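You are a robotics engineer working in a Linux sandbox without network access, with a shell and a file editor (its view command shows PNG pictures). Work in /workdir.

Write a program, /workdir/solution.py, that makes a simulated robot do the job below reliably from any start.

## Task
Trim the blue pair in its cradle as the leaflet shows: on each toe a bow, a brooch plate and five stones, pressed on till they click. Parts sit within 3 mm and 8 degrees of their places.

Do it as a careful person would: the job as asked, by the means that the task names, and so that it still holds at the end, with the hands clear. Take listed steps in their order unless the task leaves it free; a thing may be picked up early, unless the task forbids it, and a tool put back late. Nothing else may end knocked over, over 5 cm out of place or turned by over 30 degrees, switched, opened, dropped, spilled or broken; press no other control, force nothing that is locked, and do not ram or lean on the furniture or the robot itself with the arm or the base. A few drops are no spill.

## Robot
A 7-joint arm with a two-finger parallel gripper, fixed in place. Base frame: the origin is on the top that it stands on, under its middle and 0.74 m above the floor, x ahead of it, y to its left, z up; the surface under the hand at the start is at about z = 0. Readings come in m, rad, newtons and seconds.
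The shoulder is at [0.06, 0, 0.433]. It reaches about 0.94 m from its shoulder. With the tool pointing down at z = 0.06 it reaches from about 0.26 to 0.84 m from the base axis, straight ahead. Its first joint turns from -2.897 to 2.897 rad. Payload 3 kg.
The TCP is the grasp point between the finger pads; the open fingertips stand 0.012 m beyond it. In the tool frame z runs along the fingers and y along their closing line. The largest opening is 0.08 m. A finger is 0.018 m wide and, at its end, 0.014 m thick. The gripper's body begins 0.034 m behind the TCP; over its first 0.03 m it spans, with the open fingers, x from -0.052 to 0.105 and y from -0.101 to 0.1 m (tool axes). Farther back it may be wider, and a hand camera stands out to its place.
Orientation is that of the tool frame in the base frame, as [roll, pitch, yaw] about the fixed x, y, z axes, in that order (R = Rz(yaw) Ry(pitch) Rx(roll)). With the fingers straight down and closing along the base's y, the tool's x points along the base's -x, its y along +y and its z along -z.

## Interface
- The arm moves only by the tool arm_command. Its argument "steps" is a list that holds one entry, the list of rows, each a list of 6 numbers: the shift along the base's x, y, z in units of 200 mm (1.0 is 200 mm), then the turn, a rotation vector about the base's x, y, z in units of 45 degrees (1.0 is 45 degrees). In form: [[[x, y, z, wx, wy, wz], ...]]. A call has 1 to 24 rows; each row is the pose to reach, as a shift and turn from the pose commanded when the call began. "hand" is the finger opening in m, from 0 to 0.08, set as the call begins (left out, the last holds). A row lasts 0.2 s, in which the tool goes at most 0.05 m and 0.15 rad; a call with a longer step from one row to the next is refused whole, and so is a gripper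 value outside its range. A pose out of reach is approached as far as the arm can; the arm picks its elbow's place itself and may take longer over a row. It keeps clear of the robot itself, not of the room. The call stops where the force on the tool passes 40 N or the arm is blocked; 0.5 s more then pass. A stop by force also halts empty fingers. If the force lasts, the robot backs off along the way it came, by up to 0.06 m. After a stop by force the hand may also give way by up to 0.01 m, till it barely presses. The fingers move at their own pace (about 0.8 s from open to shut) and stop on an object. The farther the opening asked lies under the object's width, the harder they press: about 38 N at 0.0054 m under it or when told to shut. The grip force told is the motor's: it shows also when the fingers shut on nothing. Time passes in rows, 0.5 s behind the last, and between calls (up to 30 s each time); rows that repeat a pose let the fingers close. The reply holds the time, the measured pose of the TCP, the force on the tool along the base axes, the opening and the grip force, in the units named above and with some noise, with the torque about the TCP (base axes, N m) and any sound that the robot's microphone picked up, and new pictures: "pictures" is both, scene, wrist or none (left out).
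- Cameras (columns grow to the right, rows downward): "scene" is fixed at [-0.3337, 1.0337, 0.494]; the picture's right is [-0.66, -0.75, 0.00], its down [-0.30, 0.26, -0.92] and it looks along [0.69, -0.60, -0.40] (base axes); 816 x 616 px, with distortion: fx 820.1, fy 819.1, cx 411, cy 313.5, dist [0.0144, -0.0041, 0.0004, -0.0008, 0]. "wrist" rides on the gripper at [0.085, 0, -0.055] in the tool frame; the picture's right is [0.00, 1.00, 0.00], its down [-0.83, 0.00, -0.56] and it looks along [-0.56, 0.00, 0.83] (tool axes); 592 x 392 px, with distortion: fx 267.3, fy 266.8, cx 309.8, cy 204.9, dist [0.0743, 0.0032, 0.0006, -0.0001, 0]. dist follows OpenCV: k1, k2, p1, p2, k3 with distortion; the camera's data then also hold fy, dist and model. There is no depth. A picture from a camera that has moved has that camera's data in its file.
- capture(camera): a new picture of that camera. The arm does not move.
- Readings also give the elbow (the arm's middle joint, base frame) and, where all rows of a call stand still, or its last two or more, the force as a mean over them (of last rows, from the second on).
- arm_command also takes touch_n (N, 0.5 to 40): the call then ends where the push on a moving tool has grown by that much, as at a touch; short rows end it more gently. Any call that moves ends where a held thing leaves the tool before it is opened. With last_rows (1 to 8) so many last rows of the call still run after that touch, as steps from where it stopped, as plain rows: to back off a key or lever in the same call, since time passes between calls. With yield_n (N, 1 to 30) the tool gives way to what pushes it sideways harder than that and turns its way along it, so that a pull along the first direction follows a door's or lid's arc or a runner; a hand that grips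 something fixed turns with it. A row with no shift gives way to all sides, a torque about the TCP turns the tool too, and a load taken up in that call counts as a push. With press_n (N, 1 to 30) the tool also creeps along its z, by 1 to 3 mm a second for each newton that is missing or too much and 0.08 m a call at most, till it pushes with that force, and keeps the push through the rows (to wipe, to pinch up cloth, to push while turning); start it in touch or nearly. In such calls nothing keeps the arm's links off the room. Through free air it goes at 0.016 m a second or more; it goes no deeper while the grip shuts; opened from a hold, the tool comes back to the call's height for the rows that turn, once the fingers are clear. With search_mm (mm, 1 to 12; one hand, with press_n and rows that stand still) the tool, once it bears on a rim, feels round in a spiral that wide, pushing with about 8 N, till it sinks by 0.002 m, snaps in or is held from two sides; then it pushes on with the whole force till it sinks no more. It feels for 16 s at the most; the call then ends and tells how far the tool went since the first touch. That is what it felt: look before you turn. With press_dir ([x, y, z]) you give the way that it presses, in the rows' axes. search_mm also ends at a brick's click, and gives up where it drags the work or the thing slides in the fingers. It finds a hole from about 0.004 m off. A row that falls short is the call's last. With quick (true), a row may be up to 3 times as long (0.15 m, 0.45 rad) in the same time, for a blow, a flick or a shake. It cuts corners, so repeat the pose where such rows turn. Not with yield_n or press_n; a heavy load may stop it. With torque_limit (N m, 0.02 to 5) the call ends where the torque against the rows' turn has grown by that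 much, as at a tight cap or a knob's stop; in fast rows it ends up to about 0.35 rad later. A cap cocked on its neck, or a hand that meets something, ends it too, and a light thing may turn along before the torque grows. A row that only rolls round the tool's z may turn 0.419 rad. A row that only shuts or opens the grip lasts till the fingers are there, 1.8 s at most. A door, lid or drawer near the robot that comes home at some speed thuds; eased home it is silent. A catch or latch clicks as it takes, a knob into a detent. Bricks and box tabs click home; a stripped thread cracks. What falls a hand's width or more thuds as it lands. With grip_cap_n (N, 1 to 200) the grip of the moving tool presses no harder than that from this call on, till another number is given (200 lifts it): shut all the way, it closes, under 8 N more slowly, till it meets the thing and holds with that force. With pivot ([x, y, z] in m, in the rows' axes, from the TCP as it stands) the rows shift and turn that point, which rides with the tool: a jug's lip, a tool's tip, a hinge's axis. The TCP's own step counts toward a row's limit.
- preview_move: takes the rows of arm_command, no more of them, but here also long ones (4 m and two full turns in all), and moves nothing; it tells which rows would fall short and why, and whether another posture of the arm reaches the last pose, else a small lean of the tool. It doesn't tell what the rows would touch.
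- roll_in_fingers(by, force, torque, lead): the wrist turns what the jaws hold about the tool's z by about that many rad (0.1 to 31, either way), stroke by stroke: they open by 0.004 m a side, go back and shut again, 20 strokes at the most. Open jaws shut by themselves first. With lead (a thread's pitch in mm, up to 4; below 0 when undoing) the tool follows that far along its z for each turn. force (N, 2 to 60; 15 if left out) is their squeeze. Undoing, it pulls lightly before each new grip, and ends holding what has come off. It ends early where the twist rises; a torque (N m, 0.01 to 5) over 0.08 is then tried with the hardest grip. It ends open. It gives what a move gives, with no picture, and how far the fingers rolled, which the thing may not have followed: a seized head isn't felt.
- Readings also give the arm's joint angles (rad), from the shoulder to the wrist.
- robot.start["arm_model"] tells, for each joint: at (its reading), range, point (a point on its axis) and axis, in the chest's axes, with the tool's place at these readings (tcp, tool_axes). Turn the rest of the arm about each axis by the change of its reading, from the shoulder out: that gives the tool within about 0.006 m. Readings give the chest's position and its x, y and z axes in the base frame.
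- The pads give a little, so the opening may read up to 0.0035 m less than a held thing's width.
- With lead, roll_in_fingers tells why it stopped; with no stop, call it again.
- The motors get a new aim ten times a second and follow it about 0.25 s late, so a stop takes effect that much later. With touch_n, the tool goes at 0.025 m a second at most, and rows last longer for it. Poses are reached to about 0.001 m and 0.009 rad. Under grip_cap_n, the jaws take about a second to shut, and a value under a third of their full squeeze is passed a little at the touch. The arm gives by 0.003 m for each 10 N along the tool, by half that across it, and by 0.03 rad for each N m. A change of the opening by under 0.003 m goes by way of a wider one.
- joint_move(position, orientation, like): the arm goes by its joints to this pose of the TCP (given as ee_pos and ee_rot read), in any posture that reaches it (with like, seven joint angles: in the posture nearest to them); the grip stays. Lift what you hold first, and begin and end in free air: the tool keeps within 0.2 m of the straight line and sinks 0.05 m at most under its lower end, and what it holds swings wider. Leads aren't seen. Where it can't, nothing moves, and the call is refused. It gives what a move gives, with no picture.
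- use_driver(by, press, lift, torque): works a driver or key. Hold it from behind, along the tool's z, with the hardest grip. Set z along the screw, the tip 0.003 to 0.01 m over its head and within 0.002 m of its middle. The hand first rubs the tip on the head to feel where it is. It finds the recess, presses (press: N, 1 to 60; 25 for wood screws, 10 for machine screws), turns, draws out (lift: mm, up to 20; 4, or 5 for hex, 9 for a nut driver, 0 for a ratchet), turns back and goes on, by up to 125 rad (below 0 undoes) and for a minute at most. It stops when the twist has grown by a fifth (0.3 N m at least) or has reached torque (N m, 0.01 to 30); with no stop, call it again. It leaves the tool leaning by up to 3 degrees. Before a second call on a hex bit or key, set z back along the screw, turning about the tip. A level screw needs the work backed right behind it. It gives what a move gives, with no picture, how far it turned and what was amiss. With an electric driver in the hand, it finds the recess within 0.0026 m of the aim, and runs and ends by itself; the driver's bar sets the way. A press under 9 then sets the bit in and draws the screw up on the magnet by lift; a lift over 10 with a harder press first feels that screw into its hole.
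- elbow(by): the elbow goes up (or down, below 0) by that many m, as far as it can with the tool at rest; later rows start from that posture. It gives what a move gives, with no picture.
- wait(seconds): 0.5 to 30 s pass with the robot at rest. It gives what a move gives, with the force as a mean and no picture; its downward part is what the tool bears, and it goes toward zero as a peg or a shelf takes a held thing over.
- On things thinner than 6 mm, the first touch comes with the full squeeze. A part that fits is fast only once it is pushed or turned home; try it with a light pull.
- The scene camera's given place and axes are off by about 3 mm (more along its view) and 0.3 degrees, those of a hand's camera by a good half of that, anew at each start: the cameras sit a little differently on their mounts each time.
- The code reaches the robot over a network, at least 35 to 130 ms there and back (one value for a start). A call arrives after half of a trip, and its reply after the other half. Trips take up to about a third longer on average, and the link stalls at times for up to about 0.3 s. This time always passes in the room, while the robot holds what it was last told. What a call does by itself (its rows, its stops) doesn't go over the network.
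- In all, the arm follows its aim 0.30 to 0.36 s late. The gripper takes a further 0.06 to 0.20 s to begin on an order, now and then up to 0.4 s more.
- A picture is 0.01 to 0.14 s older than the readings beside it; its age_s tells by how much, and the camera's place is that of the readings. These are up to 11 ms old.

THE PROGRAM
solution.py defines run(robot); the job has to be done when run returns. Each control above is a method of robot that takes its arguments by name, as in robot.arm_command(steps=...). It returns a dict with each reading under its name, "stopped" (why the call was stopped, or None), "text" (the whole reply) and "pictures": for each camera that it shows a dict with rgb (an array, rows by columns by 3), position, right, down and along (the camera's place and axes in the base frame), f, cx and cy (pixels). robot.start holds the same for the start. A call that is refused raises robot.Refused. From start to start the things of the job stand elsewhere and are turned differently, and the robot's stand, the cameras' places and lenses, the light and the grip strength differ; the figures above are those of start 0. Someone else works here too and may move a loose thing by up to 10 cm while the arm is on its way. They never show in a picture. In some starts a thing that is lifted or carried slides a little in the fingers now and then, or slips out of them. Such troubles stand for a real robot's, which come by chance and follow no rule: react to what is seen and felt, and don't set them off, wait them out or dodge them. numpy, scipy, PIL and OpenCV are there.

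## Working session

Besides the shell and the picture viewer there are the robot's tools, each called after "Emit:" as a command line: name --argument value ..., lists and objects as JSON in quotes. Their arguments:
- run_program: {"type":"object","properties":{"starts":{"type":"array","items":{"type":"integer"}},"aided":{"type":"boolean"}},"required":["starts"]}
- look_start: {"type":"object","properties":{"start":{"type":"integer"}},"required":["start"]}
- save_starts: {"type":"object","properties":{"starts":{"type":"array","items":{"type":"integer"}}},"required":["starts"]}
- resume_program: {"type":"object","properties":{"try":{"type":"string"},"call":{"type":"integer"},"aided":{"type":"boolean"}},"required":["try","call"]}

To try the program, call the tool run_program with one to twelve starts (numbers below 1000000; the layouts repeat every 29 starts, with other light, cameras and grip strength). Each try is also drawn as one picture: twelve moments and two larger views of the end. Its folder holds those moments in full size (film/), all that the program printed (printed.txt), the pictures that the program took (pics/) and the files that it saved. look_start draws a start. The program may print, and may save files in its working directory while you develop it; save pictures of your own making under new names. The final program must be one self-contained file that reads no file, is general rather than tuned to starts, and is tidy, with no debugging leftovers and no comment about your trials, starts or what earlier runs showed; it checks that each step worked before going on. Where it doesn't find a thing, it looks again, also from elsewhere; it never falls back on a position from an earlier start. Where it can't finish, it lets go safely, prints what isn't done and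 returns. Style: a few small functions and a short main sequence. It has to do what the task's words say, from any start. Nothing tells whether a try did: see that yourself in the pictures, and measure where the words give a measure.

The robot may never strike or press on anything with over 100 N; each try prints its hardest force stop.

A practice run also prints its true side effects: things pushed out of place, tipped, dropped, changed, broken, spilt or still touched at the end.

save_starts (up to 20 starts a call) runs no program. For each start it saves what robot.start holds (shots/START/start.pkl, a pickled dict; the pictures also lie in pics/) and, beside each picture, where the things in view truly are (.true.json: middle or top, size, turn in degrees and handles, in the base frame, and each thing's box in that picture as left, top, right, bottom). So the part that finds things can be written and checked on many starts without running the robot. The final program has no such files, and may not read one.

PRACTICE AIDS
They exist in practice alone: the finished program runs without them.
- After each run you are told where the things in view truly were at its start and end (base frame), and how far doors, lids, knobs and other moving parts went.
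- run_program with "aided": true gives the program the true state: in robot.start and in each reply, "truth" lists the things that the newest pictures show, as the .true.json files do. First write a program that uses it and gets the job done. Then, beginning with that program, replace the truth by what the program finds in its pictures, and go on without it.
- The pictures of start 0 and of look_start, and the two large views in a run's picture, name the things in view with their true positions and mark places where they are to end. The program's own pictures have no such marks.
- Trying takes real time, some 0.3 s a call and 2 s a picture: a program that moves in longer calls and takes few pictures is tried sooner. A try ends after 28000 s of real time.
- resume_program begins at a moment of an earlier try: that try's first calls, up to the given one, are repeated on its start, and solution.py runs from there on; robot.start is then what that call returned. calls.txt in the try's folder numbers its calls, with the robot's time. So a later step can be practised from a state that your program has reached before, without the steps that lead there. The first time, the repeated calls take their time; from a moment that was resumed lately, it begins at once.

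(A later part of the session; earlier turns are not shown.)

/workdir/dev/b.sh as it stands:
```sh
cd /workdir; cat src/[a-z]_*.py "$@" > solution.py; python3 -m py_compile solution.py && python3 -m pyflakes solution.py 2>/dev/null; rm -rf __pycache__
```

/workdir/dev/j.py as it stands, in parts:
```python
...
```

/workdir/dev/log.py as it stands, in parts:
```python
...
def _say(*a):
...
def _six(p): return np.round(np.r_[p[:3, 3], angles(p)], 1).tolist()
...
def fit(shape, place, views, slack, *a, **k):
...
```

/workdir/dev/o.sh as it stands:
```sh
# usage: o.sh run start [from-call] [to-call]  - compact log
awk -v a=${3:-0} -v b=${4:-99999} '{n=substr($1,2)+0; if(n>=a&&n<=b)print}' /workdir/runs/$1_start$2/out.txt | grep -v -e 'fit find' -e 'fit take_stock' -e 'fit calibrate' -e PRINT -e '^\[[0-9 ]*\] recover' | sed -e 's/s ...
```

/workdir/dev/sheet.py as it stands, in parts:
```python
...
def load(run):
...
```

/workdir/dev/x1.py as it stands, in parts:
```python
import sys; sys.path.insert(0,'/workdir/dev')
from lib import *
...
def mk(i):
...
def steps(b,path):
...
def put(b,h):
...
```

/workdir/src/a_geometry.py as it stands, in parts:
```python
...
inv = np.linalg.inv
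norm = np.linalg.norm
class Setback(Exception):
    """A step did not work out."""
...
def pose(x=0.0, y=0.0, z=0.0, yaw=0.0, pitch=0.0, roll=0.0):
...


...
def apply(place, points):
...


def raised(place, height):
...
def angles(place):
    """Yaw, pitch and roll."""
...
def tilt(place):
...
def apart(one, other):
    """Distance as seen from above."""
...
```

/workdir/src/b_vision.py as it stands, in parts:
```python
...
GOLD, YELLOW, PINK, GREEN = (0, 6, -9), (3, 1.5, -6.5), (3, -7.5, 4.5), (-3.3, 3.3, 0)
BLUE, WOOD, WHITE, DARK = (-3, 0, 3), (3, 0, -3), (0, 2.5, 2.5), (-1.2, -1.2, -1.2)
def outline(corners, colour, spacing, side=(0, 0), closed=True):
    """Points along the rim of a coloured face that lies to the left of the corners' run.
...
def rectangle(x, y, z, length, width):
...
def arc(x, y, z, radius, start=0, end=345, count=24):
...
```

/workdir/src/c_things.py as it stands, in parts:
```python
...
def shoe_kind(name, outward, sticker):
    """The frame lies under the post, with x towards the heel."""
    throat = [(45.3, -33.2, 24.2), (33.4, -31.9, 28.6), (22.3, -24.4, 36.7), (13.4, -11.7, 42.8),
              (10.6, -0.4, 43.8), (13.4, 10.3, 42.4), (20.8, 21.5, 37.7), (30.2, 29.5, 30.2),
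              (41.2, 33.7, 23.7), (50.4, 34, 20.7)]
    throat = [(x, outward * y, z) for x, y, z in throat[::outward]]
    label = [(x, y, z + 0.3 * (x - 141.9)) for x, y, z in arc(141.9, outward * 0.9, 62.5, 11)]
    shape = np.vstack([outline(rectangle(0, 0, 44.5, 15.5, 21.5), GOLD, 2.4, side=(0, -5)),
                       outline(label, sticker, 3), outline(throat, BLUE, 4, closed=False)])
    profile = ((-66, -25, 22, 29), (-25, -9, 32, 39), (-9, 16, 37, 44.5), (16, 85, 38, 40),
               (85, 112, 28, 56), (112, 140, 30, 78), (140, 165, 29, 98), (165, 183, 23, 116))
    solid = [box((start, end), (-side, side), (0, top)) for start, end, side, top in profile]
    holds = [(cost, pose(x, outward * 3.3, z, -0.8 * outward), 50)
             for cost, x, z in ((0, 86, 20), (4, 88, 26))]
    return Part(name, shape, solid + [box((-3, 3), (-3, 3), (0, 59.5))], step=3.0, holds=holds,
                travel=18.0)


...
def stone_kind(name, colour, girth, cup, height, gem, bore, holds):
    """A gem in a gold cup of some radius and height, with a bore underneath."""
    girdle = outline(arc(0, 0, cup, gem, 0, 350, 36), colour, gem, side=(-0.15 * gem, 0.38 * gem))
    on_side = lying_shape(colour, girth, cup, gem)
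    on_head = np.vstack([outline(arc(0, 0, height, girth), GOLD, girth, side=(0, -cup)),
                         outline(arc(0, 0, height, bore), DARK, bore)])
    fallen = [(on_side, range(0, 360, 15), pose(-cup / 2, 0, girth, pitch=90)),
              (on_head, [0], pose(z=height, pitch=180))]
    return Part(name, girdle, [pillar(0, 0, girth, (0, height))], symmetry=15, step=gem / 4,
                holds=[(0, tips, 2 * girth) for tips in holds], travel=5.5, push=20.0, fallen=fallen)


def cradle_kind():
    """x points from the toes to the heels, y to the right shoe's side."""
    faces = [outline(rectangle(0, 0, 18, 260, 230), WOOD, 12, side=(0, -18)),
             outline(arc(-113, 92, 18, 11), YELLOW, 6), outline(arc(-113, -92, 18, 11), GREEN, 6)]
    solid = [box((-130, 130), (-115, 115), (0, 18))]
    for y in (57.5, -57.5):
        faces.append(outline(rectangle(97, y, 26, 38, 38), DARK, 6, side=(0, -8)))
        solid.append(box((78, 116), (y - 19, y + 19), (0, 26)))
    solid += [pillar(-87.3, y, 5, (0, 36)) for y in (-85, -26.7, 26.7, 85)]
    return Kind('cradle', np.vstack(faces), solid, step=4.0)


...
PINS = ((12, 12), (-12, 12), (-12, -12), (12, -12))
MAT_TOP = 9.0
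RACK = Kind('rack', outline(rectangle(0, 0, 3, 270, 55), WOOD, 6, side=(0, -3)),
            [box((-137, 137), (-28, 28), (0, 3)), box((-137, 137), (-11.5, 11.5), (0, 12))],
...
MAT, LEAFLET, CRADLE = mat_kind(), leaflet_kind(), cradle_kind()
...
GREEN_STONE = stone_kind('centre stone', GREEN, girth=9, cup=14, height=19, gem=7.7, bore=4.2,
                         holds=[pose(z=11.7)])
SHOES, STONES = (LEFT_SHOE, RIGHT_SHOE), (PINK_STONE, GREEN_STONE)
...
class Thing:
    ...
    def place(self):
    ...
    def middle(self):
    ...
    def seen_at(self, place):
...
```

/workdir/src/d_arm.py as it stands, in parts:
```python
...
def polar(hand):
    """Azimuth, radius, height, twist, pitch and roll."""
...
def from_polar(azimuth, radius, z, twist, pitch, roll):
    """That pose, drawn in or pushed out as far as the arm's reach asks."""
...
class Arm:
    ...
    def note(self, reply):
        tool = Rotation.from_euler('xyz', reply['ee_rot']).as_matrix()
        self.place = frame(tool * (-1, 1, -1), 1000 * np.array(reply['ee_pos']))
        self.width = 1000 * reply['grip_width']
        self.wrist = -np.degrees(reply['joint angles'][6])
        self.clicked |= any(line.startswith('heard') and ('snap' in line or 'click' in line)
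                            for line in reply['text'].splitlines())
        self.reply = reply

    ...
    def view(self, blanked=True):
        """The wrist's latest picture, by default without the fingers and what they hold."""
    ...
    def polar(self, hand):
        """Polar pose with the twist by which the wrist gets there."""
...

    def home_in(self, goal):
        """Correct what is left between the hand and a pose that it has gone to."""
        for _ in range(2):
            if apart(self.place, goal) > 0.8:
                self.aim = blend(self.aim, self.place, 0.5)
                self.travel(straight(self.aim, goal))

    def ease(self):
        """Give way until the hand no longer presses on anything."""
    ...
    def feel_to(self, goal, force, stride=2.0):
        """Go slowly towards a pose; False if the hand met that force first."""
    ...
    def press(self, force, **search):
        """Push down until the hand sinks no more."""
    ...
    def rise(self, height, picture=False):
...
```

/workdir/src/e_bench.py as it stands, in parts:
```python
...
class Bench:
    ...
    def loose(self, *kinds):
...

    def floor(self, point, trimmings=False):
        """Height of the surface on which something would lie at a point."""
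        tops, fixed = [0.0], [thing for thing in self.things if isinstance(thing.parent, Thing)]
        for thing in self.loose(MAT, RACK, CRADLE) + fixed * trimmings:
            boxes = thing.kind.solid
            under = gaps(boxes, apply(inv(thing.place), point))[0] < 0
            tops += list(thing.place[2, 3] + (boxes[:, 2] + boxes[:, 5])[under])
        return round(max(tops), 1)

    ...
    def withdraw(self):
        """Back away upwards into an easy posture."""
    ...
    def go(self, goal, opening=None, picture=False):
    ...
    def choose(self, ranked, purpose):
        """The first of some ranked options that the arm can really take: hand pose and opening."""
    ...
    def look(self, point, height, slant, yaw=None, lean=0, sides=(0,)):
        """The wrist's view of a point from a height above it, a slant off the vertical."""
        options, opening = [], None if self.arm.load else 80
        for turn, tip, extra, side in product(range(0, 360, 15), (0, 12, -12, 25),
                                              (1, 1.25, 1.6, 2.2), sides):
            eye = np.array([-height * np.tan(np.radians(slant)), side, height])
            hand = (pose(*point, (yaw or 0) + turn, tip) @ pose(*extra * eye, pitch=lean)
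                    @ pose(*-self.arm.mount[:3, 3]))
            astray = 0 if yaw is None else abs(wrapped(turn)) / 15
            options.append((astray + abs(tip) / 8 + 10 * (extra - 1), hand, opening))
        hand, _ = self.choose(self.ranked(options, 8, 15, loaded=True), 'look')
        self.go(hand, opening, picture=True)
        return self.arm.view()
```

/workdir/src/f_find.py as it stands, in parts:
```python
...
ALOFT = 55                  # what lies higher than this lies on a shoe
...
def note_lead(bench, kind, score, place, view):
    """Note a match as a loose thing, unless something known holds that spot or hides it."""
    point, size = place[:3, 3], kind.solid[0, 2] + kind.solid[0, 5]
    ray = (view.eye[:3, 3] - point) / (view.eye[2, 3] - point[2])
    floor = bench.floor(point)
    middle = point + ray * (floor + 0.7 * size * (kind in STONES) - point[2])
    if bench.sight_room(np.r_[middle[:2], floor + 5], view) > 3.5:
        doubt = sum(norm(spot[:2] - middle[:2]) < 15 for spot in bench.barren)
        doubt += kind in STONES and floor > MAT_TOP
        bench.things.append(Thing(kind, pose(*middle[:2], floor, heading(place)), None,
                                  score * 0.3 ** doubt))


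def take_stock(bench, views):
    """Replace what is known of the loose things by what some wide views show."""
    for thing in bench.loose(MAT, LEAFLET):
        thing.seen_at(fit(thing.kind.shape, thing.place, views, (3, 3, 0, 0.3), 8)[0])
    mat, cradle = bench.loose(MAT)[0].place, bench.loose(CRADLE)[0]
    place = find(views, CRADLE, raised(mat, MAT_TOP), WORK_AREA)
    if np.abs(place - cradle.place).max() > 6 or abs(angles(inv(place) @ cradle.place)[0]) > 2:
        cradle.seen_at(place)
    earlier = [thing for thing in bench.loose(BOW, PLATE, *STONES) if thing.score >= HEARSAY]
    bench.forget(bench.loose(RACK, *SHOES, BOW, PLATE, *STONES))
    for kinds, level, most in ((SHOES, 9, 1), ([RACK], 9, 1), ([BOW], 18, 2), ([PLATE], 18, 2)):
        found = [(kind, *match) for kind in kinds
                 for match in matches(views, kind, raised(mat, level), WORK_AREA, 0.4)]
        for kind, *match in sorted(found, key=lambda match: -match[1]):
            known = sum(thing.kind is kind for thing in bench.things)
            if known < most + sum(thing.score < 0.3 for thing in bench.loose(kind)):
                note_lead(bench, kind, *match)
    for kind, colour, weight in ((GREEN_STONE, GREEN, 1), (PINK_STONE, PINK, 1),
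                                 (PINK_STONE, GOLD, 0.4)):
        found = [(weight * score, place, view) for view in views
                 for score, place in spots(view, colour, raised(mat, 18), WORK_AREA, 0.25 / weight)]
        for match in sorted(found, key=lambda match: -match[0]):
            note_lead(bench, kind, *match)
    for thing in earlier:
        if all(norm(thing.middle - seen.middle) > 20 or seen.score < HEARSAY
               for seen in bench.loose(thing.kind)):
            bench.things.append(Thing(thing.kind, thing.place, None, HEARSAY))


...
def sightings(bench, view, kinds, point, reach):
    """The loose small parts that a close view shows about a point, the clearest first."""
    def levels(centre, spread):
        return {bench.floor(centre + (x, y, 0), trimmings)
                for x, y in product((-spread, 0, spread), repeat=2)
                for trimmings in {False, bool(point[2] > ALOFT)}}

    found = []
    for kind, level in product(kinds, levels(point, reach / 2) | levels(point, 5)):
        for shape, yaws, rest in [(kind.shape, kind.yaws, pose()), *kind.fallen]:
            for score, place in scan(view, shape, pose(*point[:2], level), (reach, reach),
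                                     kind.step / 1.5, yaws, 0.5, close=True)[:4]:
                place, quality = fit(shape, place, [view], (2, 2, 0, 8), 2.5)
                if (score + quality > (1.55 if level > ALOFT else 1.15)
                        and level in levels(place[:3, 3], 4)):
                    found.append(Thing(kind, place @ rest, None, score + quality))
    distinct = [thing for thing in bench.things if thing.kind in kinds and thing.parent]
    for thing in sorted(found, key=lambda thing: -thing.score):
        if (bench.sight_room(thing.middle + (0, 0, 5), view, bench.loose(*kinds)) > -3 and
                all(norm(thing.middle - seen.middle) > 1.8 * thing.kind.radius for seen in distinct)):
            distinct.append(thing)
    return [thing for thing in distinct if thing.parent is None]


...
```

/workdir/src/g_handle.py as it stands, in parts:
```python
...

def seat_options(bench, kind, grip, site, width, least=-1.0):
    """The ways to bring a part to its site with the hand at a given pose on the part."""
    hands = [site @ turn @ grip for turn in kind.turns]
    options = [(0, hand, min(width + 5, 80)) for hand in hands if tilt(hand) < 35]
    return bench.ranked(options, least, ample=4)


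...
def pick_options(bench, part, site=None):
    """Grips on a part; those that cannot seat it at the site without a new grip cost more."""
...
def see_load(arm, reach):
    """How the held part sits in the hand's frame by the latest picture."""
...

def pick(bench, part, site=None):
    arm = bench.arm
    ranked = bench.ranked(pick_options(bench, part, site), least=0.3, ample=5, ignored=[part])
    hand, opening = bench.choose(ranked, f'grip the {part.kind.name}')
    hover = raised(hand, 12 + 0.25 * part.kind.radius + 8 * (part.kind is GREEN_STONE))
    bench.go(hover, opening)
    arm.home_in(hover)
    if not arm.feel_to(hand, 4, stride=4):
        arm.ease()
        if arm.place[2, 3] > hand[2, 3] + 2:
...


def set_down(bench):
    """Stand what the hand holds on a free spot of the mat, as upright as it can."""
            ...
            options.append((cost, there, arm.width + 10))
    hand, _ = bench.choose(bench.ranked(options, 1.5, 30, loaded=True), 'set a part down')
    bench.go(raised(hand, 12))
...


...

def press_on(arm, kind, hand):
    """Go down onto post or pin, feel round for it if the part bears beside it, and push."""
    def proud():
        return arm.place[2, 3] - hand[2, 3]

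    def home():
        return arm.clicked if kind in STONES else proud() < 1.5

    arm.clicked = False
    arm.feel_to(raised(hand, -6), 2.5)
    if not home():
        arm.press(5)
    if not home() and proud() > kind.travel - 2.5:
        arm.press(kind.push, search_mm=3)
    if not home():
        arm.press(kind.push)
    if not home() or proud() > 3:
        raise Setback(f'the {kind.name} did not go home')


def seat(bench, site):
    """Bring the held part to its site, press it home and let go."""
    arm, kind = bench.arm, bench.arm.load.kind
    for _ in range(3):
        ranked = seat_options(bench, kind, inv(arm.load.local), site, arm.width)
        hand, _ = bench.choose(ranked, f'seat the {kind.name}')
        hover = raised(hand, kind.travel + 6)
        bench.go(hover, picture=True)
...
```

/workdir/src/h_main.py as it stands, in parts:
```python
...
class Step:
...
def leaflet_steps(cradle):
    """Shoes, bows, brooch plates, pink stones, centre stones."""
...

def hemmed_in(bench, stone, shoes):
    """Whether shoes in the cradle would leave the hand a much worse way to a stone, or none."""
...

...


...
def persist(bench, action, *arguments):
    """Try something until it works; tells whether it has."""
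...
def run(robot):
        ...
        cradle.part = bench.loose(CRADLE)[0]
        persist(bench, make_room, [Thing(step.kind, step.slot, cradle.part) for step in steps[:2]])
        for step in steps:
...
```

View /workdir/v/a.png

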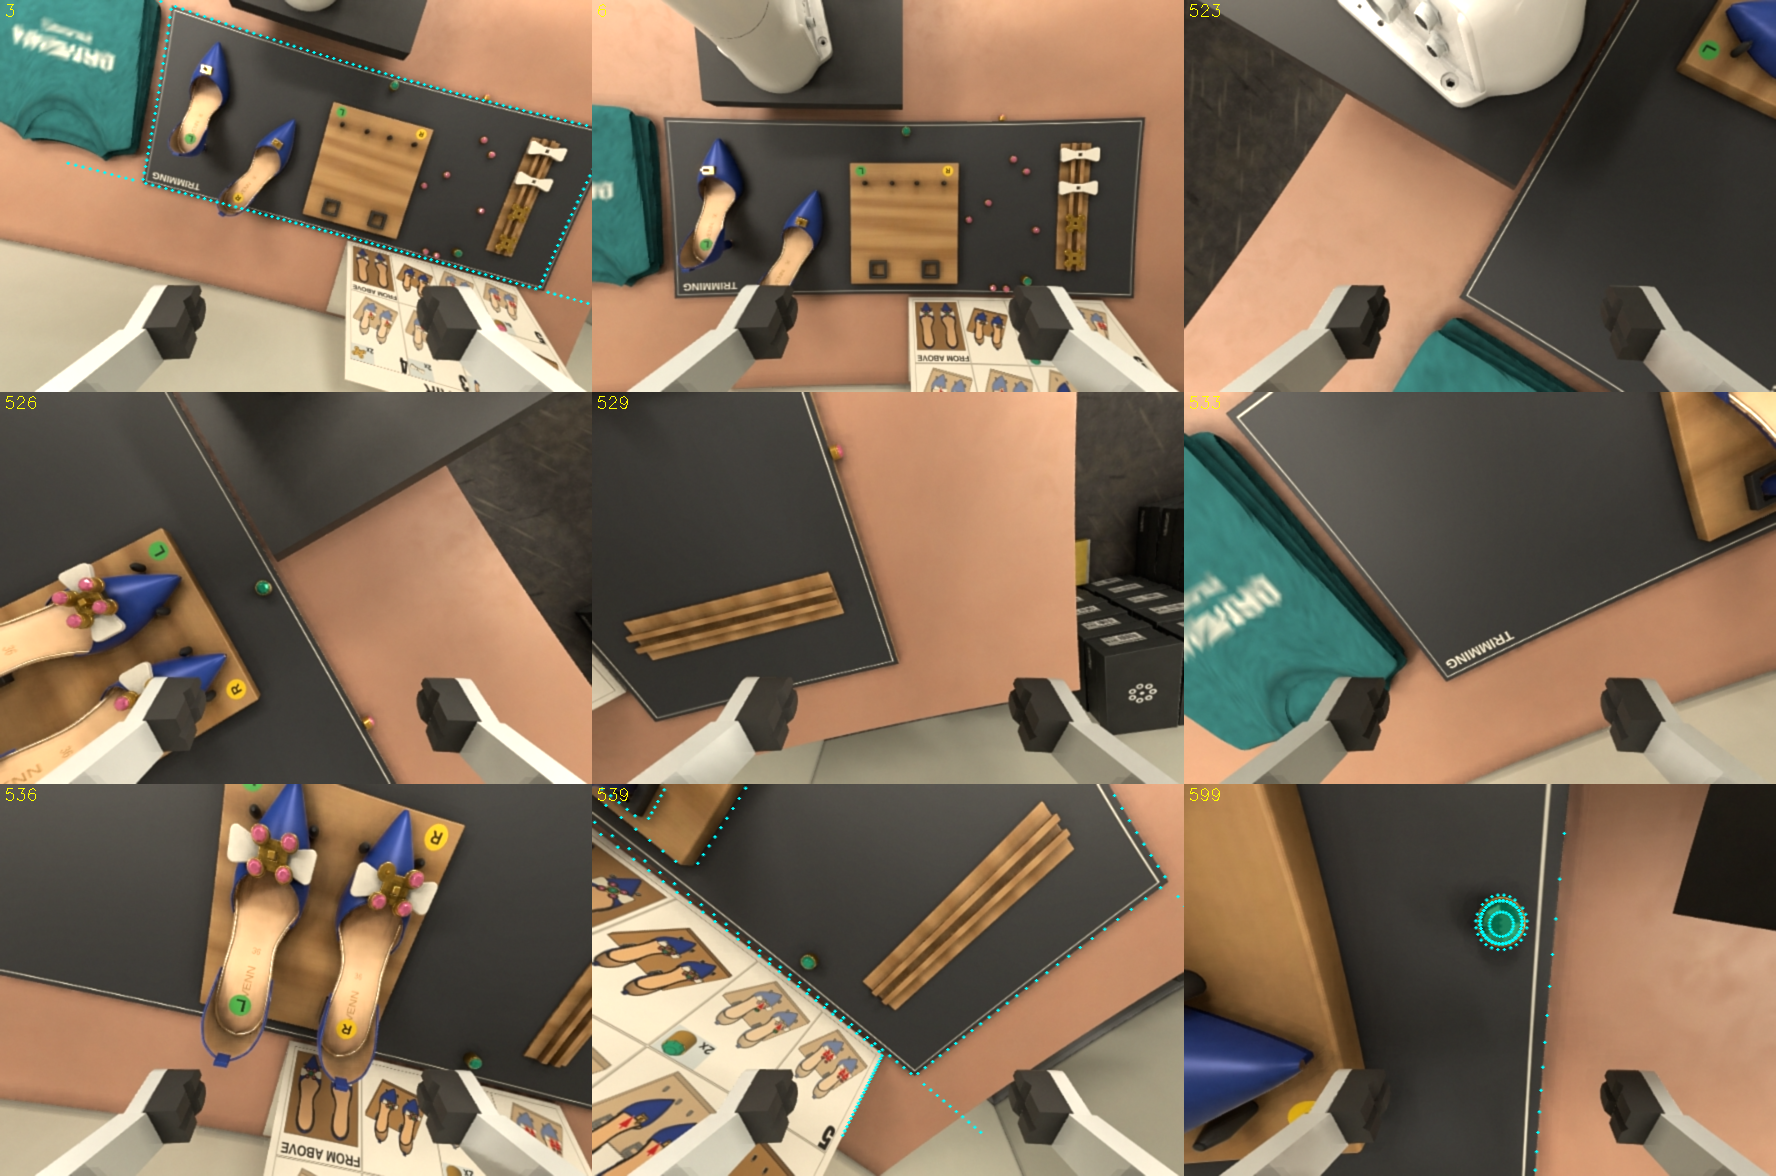

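```bash
cd /workdir; python3 dev/j.py 021 34 286 294 | cut -c1-200; W=200 sh dev/o.sh 021 34 284 294;  python3 dev/j.py 021 34 226 236 | cut -c1-230; python3 - <<'E'
import pickle
log=pickle.load(open('/workdir/runs/021_start34/tap.pkl','rb'))
print(log[292][2]['text'][:600])
E
```

```text
286 arm_c 16 {'hand': 0.08} 674.3 q [0.88, 0.82, 0.02, 1.92, -0.02, 0.41, 0.13] [435.3, 469.9, 62.4] F [-0.3, -1.1, 0.5] w 0.0794  
287 preview 5 every row is in reach
288 arm_c 7 {'hand': 0.028} 680.5 q [0.84, 0.81, 0.05, 2.04, -0.12, 0.29, -0.06] [408.4, 441.8, 38.7] F [-0.5, 0.2, 0.3] w 0.0285  
289 arm_c 3 {} 681.9 q [0.84, 0.82, 0.05, 2.04, -0.12, 0.29, -0.06] [407.1, 442.6, 36.7] F [0.5, -0.1, -0.8] w 0.0285  
290 arm_c 3 {} 683.3 q [0.84, 0.82, 0.05, 2.04, -0.12, 0.29, -0.05] [406.0, 442.5, 35.6] F [-0.7, 0.8, -0.4] w 0.0285  
291 arm_c 4 {'touch_n': 4} 684.9 q [0.85, 0.86, 0.04, 2.02, -0.13, 0.27, -0.05] [405.8, 441.7, 21.3] F [1.6, 1.1, 1.3] w 0.0285  
292 arm_c 2 {'hand': 0.0} 685.7 q [0.85, 0.86, 0.04, 2.02, -0.13, 0.27, -0.05] [404.8, 440.4, 22.1] F [-0.9, -1.1, 0.1] w 0.0259 stopped in row 1:  
293 arm_c 2 {'hand': 0.028} 688.0 q [0.85, 0.86, 0.04, 2.02, -0.13, 0.26, -0.05] [405.4, 441.3, 21.2] F [0.4, 0.4, 0.2] w 0.0278  
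294 arm_c 2 {} 689.2 q [0.85, 0.86, 0.04, 2.02, -0.13, 0.26, -0.05] [405.3, 441.3, 21.2] F [0.0, 0.1, 0.1] w 0.0278  
[284 670]    fit check_host [-0.0,-0.0,0.0,0.6,0.0,0.0] q0.87
[286 674] sightings [('pink ',[404.8,439.7,14.5],0,2.0)] 
[286 674] locate ('pink stone',[404.8,439.7,9.0,0.0,0.0,0.0]) 
[292 686]     . stopped in row 1: the force on the tool passed its limit at 40 N (the  [] z 22.1 F [-0.9,-1.1,0.1] w 0.0259
[293 688] SETBACK in pick the fingers did not close on the pink stone
226 arm_c 5 {} 541.1 q [1.2, 0.71, 0.04, 2.26, -0.19, 0.18, 0.37] [207.3, 477.9, 47.1] F [0.0, -0.5, 0.3] w 0.0122  
227 preview 15 every row is in reach
228 preview 15 every row is in reach
229 arm_c 17 {} 546.4 q [0.66, 0.35, 0.08, 2.83, 0.45, -0.04, 0.87] [329.5, 198.0, 106.8] F [1.1, -0.1, -0.6] w 0.0122  
230 arm_c 3 {} 547.8 q [0.66, 0.35, 0.08, 2.83, 0.45, -0.04, 0.87] [329.4, 199.0, 106.4] F [-0.6, 0.6, 0.1] w 0.0122  
231 arm_c 3 {} 549.2 q [0.7, 0.36, 0.05, 2.83, 0.45, -0.04, 0.88] [328.2, 199.9, 105.4] F [0.1, -0.6, 0.2] w 0.0121  
232 arm_c 9 {'touch_n': 2.5} 551.1 q [0.68, 0.39, 0.08, 2.81, 0.45, -0.06, 0.88] [328.1, 201.5, 98.5] F [-0.5, 0.1, 0.7] w 0.0121 stopped in row 7:  
233 arm_c 6 {'press_n': 5, 'press_dir': [0, 0, -1]} 553.1 q [0.67, 0.39, 0.08, 2.81, 0.45, -0.07, 0.88] [328.1, 201.6, 97.5] F [0.3, 0.8, 3.9] w 0.0121  
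234 arm_c 6 {'press_n': 20.0, 'press_dir': [0, 0, -1]} 555.0 q [0.65, 0.41, 0.1, 2.81, 0.45, -0.09, 0.87] [327.9, 203.2, 94.6] F [-2.2, 3.8, 20.4] w 0.0121  
235 arm_c 6 {'press_n': 20.0, 'press_dir': [0, 0, -1]} 557.0 q [0.65, 0.41, 0.1, 2.81, 0.45, -0.09, 0.87] [328.1, 203.1, 94.6] F [-2.4, 2.7, 20.9] w 0.0121  
236 arm_c 2 {} 558.2 q [0.65, 0.41, 0.1, 2.81, 0.45, -0.09, 0.87] [328.2, 203.1, 94.6] F [-2.1, 2.9, 21.1] w 0.0121  
t: 685.7
ee_pos: [0.4048, 0.4404, 0.0221]
ee_rot: [-3.141, -0.002, -2.093]
wrist_force: [-0.9, -1.1, 0.1]
mean force: [-0.05, 0.25, 4.43]
wrist_torque: [0.1, -0.02, -0.01]
grip_width: 0.0259
grip_force: 0.0
joint angles: [0.846, 0.855, 0.044, 2.025, -0.126, 0.267, -0.052]
elbow: [0.2513, 0.2207, 0.5777]
joints allow a turn about the tool's z of: [2.967, -4.189]
chest position: [0.0, -0.0001, 0.433]
chest axes: [[1.0, 0.0, 0.0001], [0.0, 1.0, 0.0001], [-0.0001, -0.0001, 1.0]]
stops so far: 1, the hardest at 40 N
stopped in row 1: the force on the tool passed its limit at 40 N (the readings are 
```

```bash
cd /workdir; cp -r src /tmp/src_021; python3 - <<'E'
import re
def sub(f,a,b,n=1):
    s=open(f).read(); assert s.count(a)>=1,(f,a); open(f,'w').write(s.replace(a,b) if n==0 else s.replace(a,b,n))
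C,D,E_,F,G,H=['src/'+x for x in('c_things.py','d_arm.py','e_bench.py','f_find.py','g_handle.py','h_main.py')]
sub(C,"(165, 183, 23, 116))","(165, 183, 23, 110))")
sub(C,"""    holds = [(cost, pose(x, outward * 3.3, z, -0.8 * outward), 50)
             for cost, x, z in ((0, 86, 20), (4, 88, 26))]
""","""    holds = [(cost, pose(x, outward * y, z, -0.8 * outward), 50)
             for cost, x, y, z in ((0, 86, 3.3, 20), (4, 88, 3.3, 26), (15, 142, 1, 68))]
""")
sub(C,"travel=5.5, push=20.0,","travel=5.5, push=12.0,")
sub(C,"""    faces = [outline(rectangle(0, 0, 18, 260, 230), WOOD, 12, side=(0, -18)),
             outline(arc(-113, 92, 18, 11), YELLOW, 6), outline(arc(-113, -92, 18, 11), GREEN, 6)]
""","""    faces = [outline(arc(*spot, 11), colour, 6) for spot, colour in zip(STICKERS, (GREEN, YELLOW))]
    faces.append(outline(rectangle(0, 0, 18, 260, 230), WOOD, 12, side=(0, -18)))
""")
sub(C,"MAT_TOP = 9.0\n","STICKERS = ((-113, -92, 18), (-113, 92, 18))\nMAT_TOP = 9.0\n")
sub(D,'''    def home_in(self, goal):
        """Correct what is left between the hand and a pose that it has gone to."""
        for _ in range(2):
            if apart(self.place, goal) > 0.8:
''','''    def home_in(self, goal, axes=(1, 1, 0), tries=2):
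        """Correct what is left between the hand and a pose that it has gone to."""
        for _ in range(tries):
            if norm((self.place - goal)[:3, 3] * axes) > 0.8:
''')
sub(D,"""        self.wrist = -np.degrees(reply['joint angles'][6])
""","""        self.wrist = -np.degrees(reply['joint angles'][6])
        self.contorted = abs(reply['joint angles'][2]) > 1.2
""")
sub(E_,'''    def floor(self, point, trimmings=False):''','''    def doubts(self, point):
        return sum(norm(spot[:2] - point[:2]) < 15 for spot in self.barren)

    def floor(self, point, trimmings=False):''')
sub(E_,"""        options, opening = [], None if self.arm.load else 80
""","""        if self.arm.contorted and not self.arm.load:
            self.withdraw()
        options, opening = [], None if self.arm.load else 80
""")
sub(F,"""        doubt = sum(norm(spot[:2] - middle[:2]) < 15 for spot in bench.barren)
        doubt += kind in STONES and floor > MAT_TOP
""","""        doubt = bench.doubts(middle) + (kind in STONES and floor > MAT_TOP)
""")
sub(F,"""    cradle.seen_at(place)
    arm.mount =""","""    cradle.seen_at(place)
    bench.barren += [*apply(place, STICKERS)]
    arm.mount =""")
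sub(F,"""                if (score + quality > (1.55 if level > ALOFT else 1.15)
                        and level in levels(place[:3, 3], 4)):
""","""                wary = level > ALOFT or bench.doubts(place[:3, 3])
                if score + quality > (1.5 if wary else 1.15) and level in levels(place[:3, 3], 4):
""")
sub(G,'''def seat_options(bench, kind, grip, site, width, least=-1.0):
    """The ways to bring a part to its site with the hand at a given pose on the part."""
    hands = [site @ turn @ grip for turn in kind.turns]
''','''def by_the_heel(grip):
    """A shoe that is held so is out of the camera's sight, and can only be moved aside."""
    return grip[0, 3] > 115


def seat_options(bench, kind, grip, site, width, least=-1.0):
    """The ways to bring a part to its site with the hand at a given pose on the part."""
    hands = [site @ turn @ grip for turn in kind.turns if not by_the_heel(grip)]
''')
s=open(G).read()
a=s.index('def pick(bench'); b=s.index('def set_down(')
s=s[:a]+'''def close_on(arm, kind, hand):
    """Go down round a part and shut the fingers on it."""
    opening = arm.width
    if not arm.feel_to(hand, 4, stride=4):
        arm.ease()
        if arm.place[2, 3] > hand[2, 3] + 2:
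            raise Setback(f'the fingers met something above the {kind.name}')
        hand = raised(hand, max(0, arm.place[2, 3] + 1.3 - hand[2, 3]))
    arm.home_in(hand, axes=(0, 0, 1), tries=6)
    arm.grip(0, picture=True)
    if not 4 < opening - arm.width < 20:
        arm.grip(min(opening, 80))
        raise Setback(f'the fingers did not close on the {kind.name}')


def pick(bench, part, site=None):
    arm, kind = bench.arm, part.kind
    ranked = bench.ranked(pick_options(bench, part, site), least=0.3, ample=5, ignored=[part])
    hand, opening = bench.choose(ranked, f'grip the {kind.name}')
    grip = inv(part.place) @ hand
    hover = raised(hand, 12 + 0.25 * kind.radius + 8 * (kind is GREEN_STONE))
    bench.go(hover, opening, picture=kind in SHOES)
    if kind in SHOES and fit(kind.shape, part.place, [arm.view()], (2, 2, 1, 1), 4)[1] < 0.3:
        raise Setback(f'the {kind.name} is not where it was')
    arm.home_in(hover)
    close_on(arm, kind, hand)
    miss = inv(arm.place) @ hand
    part.local = pose(miss[0, 3], 0, miss[2, 3], pitch=angles(miss)[1]) @ inv(grip)
    part.parent, arm.load, arm.load_bias = arm, part, pose()
    if tilt(part.place) < 20 and not by_the_heel(grip):
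        arm.load_bias = inv(part.local) @ see_load(arm, 4)
    arm.rise(25)


'''+s[b:]
a=s.index('def press_on('); b=s.index('def seat(')
s=s[:a]+'''def press_on(arm, kind, hand):
    """Go down onto post or pin, feel round for it if the part bears beside it, and push."""
    def proud():
        return arm.place[2, 3] - hand[2, 3]

    def home():
        return arm.clicked if kind in STONES else proud() < 1.5

    arm.clicked = False
    for again in range(3 if kind in STONES else 1):
        if again:
            arm.ease()
            arm.rise(kind.travel + 3 - proud())
            arm.home_in(raised(hand, kind.travel + 3))
        arm.feel_to(raised(hand, -6), 2.5)
        if not home():
            arm.press(5)
        if not home() and (kind in STONES or proud() > kind.travel - 2.5):
            arm.press(kind.push, search_mm=3)
        if not home():
            arm.press(kind.push)
        if home() and proud() < 3:
            return
    raise Setback(f'the {kind.name} did not go home')


'''+s[b:]
s=s.replace("hand, _ = bench.choose(bench.ranked(options, 1.5, 30, loaded=True), 'set a part down')",
"""ranked = bench.ranked(options, 1.5, 90 if part.kind in SHOES else 30, loaded=True)
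    hand, _ = bench.choose(ranked, 'set a part down')""")
open(G,'w').write(s.rstrip('\n')+'\n\n\n')
sub(H,'''def hemmed_in(''','''def way_to_cradle(bench, step):
    return min((norm(shoe.middle - step.host.part.middle) for shoe in bench.loose(step.kind)),
               default=np.inf)


def hemmed_in(''')
sub(H,"""        persist(bench, make_room,""","""        steps[:2] = sorted(steps[:2], key=lambda step: way_to_cradle(bench, step))
        persist(bench, make_room,""")
E
cat > dev/z3.py <<'E'
import sys; sys.path.insert(0,'/workdir/dev')
from x1 import *
for i in range(29):
    b,F=mk(i); cr=b.loose(CRADLE)[0]; cst=Step('c',CRADLE); cst.part=cr; S=leaflet_steps(cst)[:2]
    if len(b.loose(*SHOES))<2: print(i,'shoe missing',len(b.loose(*SHOES))); continue
    S=sorted(S,key=lambda s:way_to_cradle(b,s)); out=[]
    for s in S:
        part=b.loose(s.kind)[0]; site=cr.place@s.slot; put(b,from_polar(polar(part.place)[0],450,200,45,0,0))
        o=next(b.ranked(pick_options(b,part,site),0.3,5,ignored=[part]),None)
        out.append(f'{s.name} '+('NONE' if o is None else f'c{o[0]:.0f} x{(inv(part.place)@o[1])[0,3]:.0f} r{polar(o[1])[1]:.0f} tw{b.arm.polar(o[1])[3]:.0f}'))
        part.parent=cr; part.local=s.slot
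    print(i,out)
E
python3 dev/z3.py
```

```text
0 ['right shoe c1 x86 r454 tw-29', 'left shoe c2 x86 r332 tw184']
1 ['right shoe c2 x86 r435 tw168', 'left shoe c7 x86 r324 tw-132']
2 ['right shoe c1 x86 r361 tw-10', 'left shoe c1 x86 r361 tw10']
3 ['right shoe c1 x86 r392 tw29', 'left shoe c7 x86 r483 tw-122']
4 ['right shoe c1 x86 r402 tw7', 'left shoe c0 x86 r436 tw25']
5 ['right shoe c1 x86 r342 tw-10', 'left shoe c1 x86 r345 tw12']
6 ['right shoe c1 x86 r358 tw6', 'left shoe c1 x86 r391 tw25']
7 ['right shoe c1 x86 r338 tw-1', 'left shoe c1 x86 r359 tw20']
8 ['right shoe c35 x142 r392 tw8', 'left shoe c8 x86 r388 tw205']
9 ['right shoe c35 x142 r397 tw-8', 'left shoe c1 x86 r306 tw10']
10 ['right shoe c1 x86 r338 tw-1', 'left shoe c1 x86 r423 tw22']
11 ['right shoe c1 x86 r338 tw-1', 'left shoe c7 x86 r313 tw-133']
12 ['right shoe c3 x86 r302 tw182', 'left shoe c1 x86 r399 tw20']
13 ['right shoe c1 x86 r338 tw-1', 'left shoe c1 x86 r386 tw31']
14 ['right shoe c1 x86 r356 tw-3', 'left shoe c5 x86 r426 tw209']
15 ['right shoe c1 x86 r358 tw6', 'left shoe c1 x86 r391 tw25']
16 ['right shoe c1 x86 r342 tw-10', 'left shoe c1 x86 r352 tw4']
17 ['right shoe c1 x86 r353 tw-18', 'left shoe c1 x86 r383 tw-3']
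18 ['right shoe c3 x86 r285 tw181', 'left shoe c1 x86 r334 tw14']
19 ['right shoe c35 x142 r435 tw-10', 'left shoe c1 x86 r345 tw12']
20 ['right shoe c1 x86 r361 tw-10', 'left shoe c1 x86 r400 tw4']
21 ['right shoe c1 x86 r353 tw-18', 'left shoe c1 x86 r338 tw4']
22 ['right shoe c1 x86 r338 tw-1', 'left shoe c1 x86 r359 tw20']
23 ['right shoe c1 x86 r361 tw-10', 'left shoe c1 x86 r365 tw12']
24 ['right shoe c3 x86 r297 tw177', 'left shoe c1 x86 r359 tw20']
25 ['right shoe c1 x86 r390 tw-19', 'left shoe c1 x86 r334 tw32']
26 ['right shoe c2 x86 r359 tw184', 'left shoe c1 x86 r391 tw9']
27 ['right shoe c1 x86 r356 tw-3', 'left shoe c1 x86 r465 tw14']
28 ['right shoe c1 x86 r369 tw-28', 'left shoe c1 x86 r430 tw7']
```

```bash
cd /workdir; cat > dev/only_shoes.py <<'E'
_ls = leaflet_steps
def leaflet_steps(c): return _ls(c)[:2]
def make_room(*a): pass
_sd = set_down
def set_down(bench):
    r = bench.arm.robot
    def t(tag):
        T = r.capture(camera='scene')['truth']; T = T['things'] if isinstance(T, dict) else T
        _say('TRUTH', tag, [(x['name'][5:9], np.round(1000*np.array(x['centre'])).tolist(), x['yaw'], x['tilt'], x['foot_top_z']) for x in T if 'blue' in x['name']], _six(bench.arm.place))
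    t('held'); go = bench.go
    def g(*a, **k): go(*a, **k); t('carried')
    bench.go = g
    try: _sd(bench)
    finally: del bench.go
    t('down')
E
sh dev/b.sh dev/log.py dev/only_shoes.py
```

```text
(no output)
```

Emit:
run_program --starts '[37,38,48]' --aided true

```text
start 37: the program ran to its end; ended at 383 s after 182 calls; force stops 0; side effects: none; picture: runs/022_start37/film.png
truly, at the start (base frame, m): shoe cradle middle [0.413, 0.186, 0.027], turned 179.0 degrees; blue left shoe middle [0.449, -0.15, 0.063], turned -88.0 degrees; blue right shoe middle [0.365, -0.037, 0.063], turned 95.0 degrees; white bow middle [0.23, 0.58, 0.024], turned -90.0 degrees; gold brooch plate middle [0.373, 0.58, 0.025], turned -90.0 degrees; white bow middle [0.298, 0.58, 0.024], turned -90.0 degrees; gold brooch plate middle [0.447, 0.58, 0.025], turned -90.0 degrees; pink stone middle [0.441, 0.419, 0.015], turned -51.0 degrees; pink stone middle [0.48, 0.441, 0.015], turned -17.0 degrees; pink stone middle [0.144, 0.456, 0.006], turned -44.0 degrees; pink stone middle [0.305, 0.639, 0.015], turned 7.0 degrees; green centre stone middle [0.206, 0.643, 0.018], turned -17.0 degrees; pink stone middle [0.199, 0.469, 0.015], turned 2.0 degrees; pink stone middle [0.311, 0.364, 0.015], turned 21.0 degrees; pink stone middle [0.228, 0.207, 0.015], turned 109.0 degrees; pink stone middle [0.23, 0.368, 0.015], turned -118.0 degrees
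truly, at the end (base frame, m): shoe cradle middle [0.413, 0.186, 0.027], turned 179.0 degrees; blue left shoe middle [0.357, 0.188, 0.081], turned -2.0 degrees; blue right shoe middle [0.468, 0.186, 0.081], turned -1.0 degrees; white bow middle [0.23, 0.58, 0.024], turned -90.0 degrees; gold brooch plate middle [0.373, 0.58, 0.025], turned -90.0 degrees; white bow middle [0.298, 0.58, 0.024], turned -90.0 degrees; gold brooch plate middle [0.447, 0.58, 0.025], turned -90.0 degrees; pink stone middle [0.441, 0.419, 0.015], turned -51.0 degrees; pink stone middle [0.48, 0.441, 0.015], turned -17.0 degrees; pink stone middle [0.144, 0.456, 0.006], turned -44.0 degrees; pink stone middle [0.305, 0.639, 0.015], turned 7.0 degrees; green centre stone middle [0.206, 0.643, 0.018], turned -17.0 degrees; pink stone middle [0.199, 0.469, 0.015], turned 2.0 degrees; pink stone middle [0.311, 0.364, 0.015], turned 21.0 degrees; pink stone middle [0.228, 0.207, 0.015], turned 109.0 degrees; pink stone middle [0.23, 0.368, 0.015], turned -118.0 degrees
Both shoes are trimmed.
cpu 135 calls 183

start 38: the program ran to its end; ended at 1868 s after 941 calls; force stops 0; side effects: none; picture: runs/022_start38/film.png
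truly, at the start (base frame, m): shoe cradle middle [0.375, 0.27, 0.027], turned -90.0 degrees; blue left shoe middle [0.332, -0.043, 0.063], turned 90.0 degrees; blue right shoe middle [0.368, 0.05, 0.063], turned 90.0 degrees; white bow middle [0.23, 0.63, 0.024], turned -90.0 degrees; gold brooch plate middle [0.373, 0.63, 0.025], turned -90.0 degrees; white bow middle [0.298, 0.63, 0.024], turned -90.0 degrees; gold brooch plate middle [0.447, 0.63, 0.025], turned -90.0 degrees; pink stone middle [0.308, 0.699, 0.015], turned 97.0 degrees; pink stone middle [0.278, 0.723, 0.015], turned -15.0 degrees; pink stone middle [0.225, 0.489, 0.015], turned 113.0 degrees; pink stone middle [0.358, 0.709, 0.015], turned -80.0 degrees; green centre stone middle [0.499, 0.439, 0.018], turned -166.0 degrees; pink stone middle [0.436, 0.495, 0.015], turned -70.0 degrees; pink stone middle [0.163, 0.678, 0.015], turned -5.0 degrees; pink stone middle [0.507, 0.5, 0.015], turned -33.0 degrees; pink stone middle [0.262, 0.443, 0.015], turned 55.0 degrees
truly, at the end (base frame, m): shoe cradle middle [0.375, 0.27, 0.027], turned -90.0 degrees; blue left shoe middle [0.375, 0.216, 0.081], turned 90.0 degrees; blue right shoe middle [0.375, 0.327, 0.081], turned 90.0 degrees; white bow middle [0.23, 0.63, 0.024], turned -90.0 degrees; gold brooch plate middle [0.373, 0.63, 0.025], turned -90.0 degrees; white bow middle [0.298, 0.63, 0.024], turned -90.0 degrees; gold brooch plate middle [0.447, 0.63, 0.025], turned -90.0 degrees; pink stone middle [0.308, 0.699, 0.015], turned 97.0 degrees; pink stone middle [0.278, 0.723, 0.015], turned -15.0 degrees; pink stone middle [0.225, 0.489, 0.015], turned 113.0 degrees; pink stone middle [0.358, 0.709, 0.015], turned -80.0 degrees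; green centre stone middle [0.499, 0.439, 0.018], turned -166.0 degrees; pink stone middle [0.436, 0.495, 0.015], turned -70.0 degrees; pink stone middle [0.163, 0.678, 0.015], turned -5.0 degrees; pink stone middle [0.507, 0.5, 0.015], turned -33.0 degrees; pink stone middle [0.262, 0.443, 0.015], turned 55.0 degrees
Both shoes are trimmed.
cpu 808 calls 942

start 48: the program ran to its end; ended at 225 s after 101 calls; force stops 0; side effects: none; picture: runs/022_start48/film.png
truly, at the start (base frame, m): shoe cradle middle [0.375, 0.27, 0.027], turned -90.0 degrees; blue left shoe middle [0.369, -0.065, 0.063], turned 90.0 degrees; blue right shoe middle [0.408, 0.042, 0.063], turned 85.0 degrees; white bow middle [0.23, 0.63, 0.024], turned -90.0 degrees; gold brooch plate middle [0.373, 0.63, 0.025], turned -90.0 degrees; white bow middle [0.298, 0.63, 0.024], turned -90.0 degrees; gold brooch plate middle [0.447, 0.63, 0.025], turned -90.0 degrees; pink stone middle [0.455, 0.489, 0.015], turned 121.0 degrees; pink stone middle [0.182, 0.39, 0.015], turned 34.0 degrees; pink stone middle [0.493, 0.426, 0.015], turned -161.0 degrees; pink stone middle [0.44, 0.41, 0.015], turned 11.0 degrees; green centre stone middle [0.21, 0.707, 0.018], turned 60.0 degrees; pink stone middle [0.141, 0.569, 0.006], turned -46.0 degrees; pink stone middle [0.508, 0.614, 0.015], turned -114.0 degrees; pink stone middle [0.512, 0.473, 0.015], turned 146.0 degrees; pink stone middle [0.383, 0.689, 0.015], turned 176.0 degrees
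truly, at the end (base frame, m): shoe cradle middle [0.375, 0.27, 0.027], turned -90.0 degrees; blue left shoe middle [0.373, 0.215, 0.081], turned 90.0 degrees; blue right shoe middle [0.373, 0.326, 0.081], turned 90.0 degrees; white bow middle [0.23, 0.63, 0.024], turned -90.0 degrees; gold brooch plate middle [0.373, 0.63, 0.025], turned -90.0 degrees; white bow middle [0.298, 0.63, 0.024], turned -90.0 degrees; gold brooch plate middle [0.447, 0.63, 0.025], turned -90.0 degrees; pink stone middle [0.455, 0.489, 0.015], turned 121.0 degrees; pink stone middle [0.182, 0.39, 0.015], turned 34.0 degrees; pink stone middle [0.493, 0.426, 0.015], turned -161.0 degrees; pink stone middle [0.44, 0.41, 0.015], turned 11.0 degrees; green centre stone middle [0.21, 0.707, 0.018], turned 60.0 degrees; pink stone middle [0.141, 0.569, 0.006], turned -46.0 degrees; pink stone middle [0.508, 0.614, 0.015], turned -114.0 degrees; pink stone middle [0.512, 0.473, 0.015], turned 146.0 degrees; pink stone middle [0.383, 0.689, 0.015], turned 176.0 degrees
Both shoes are trimmed.
cpu 82 calls 102
```

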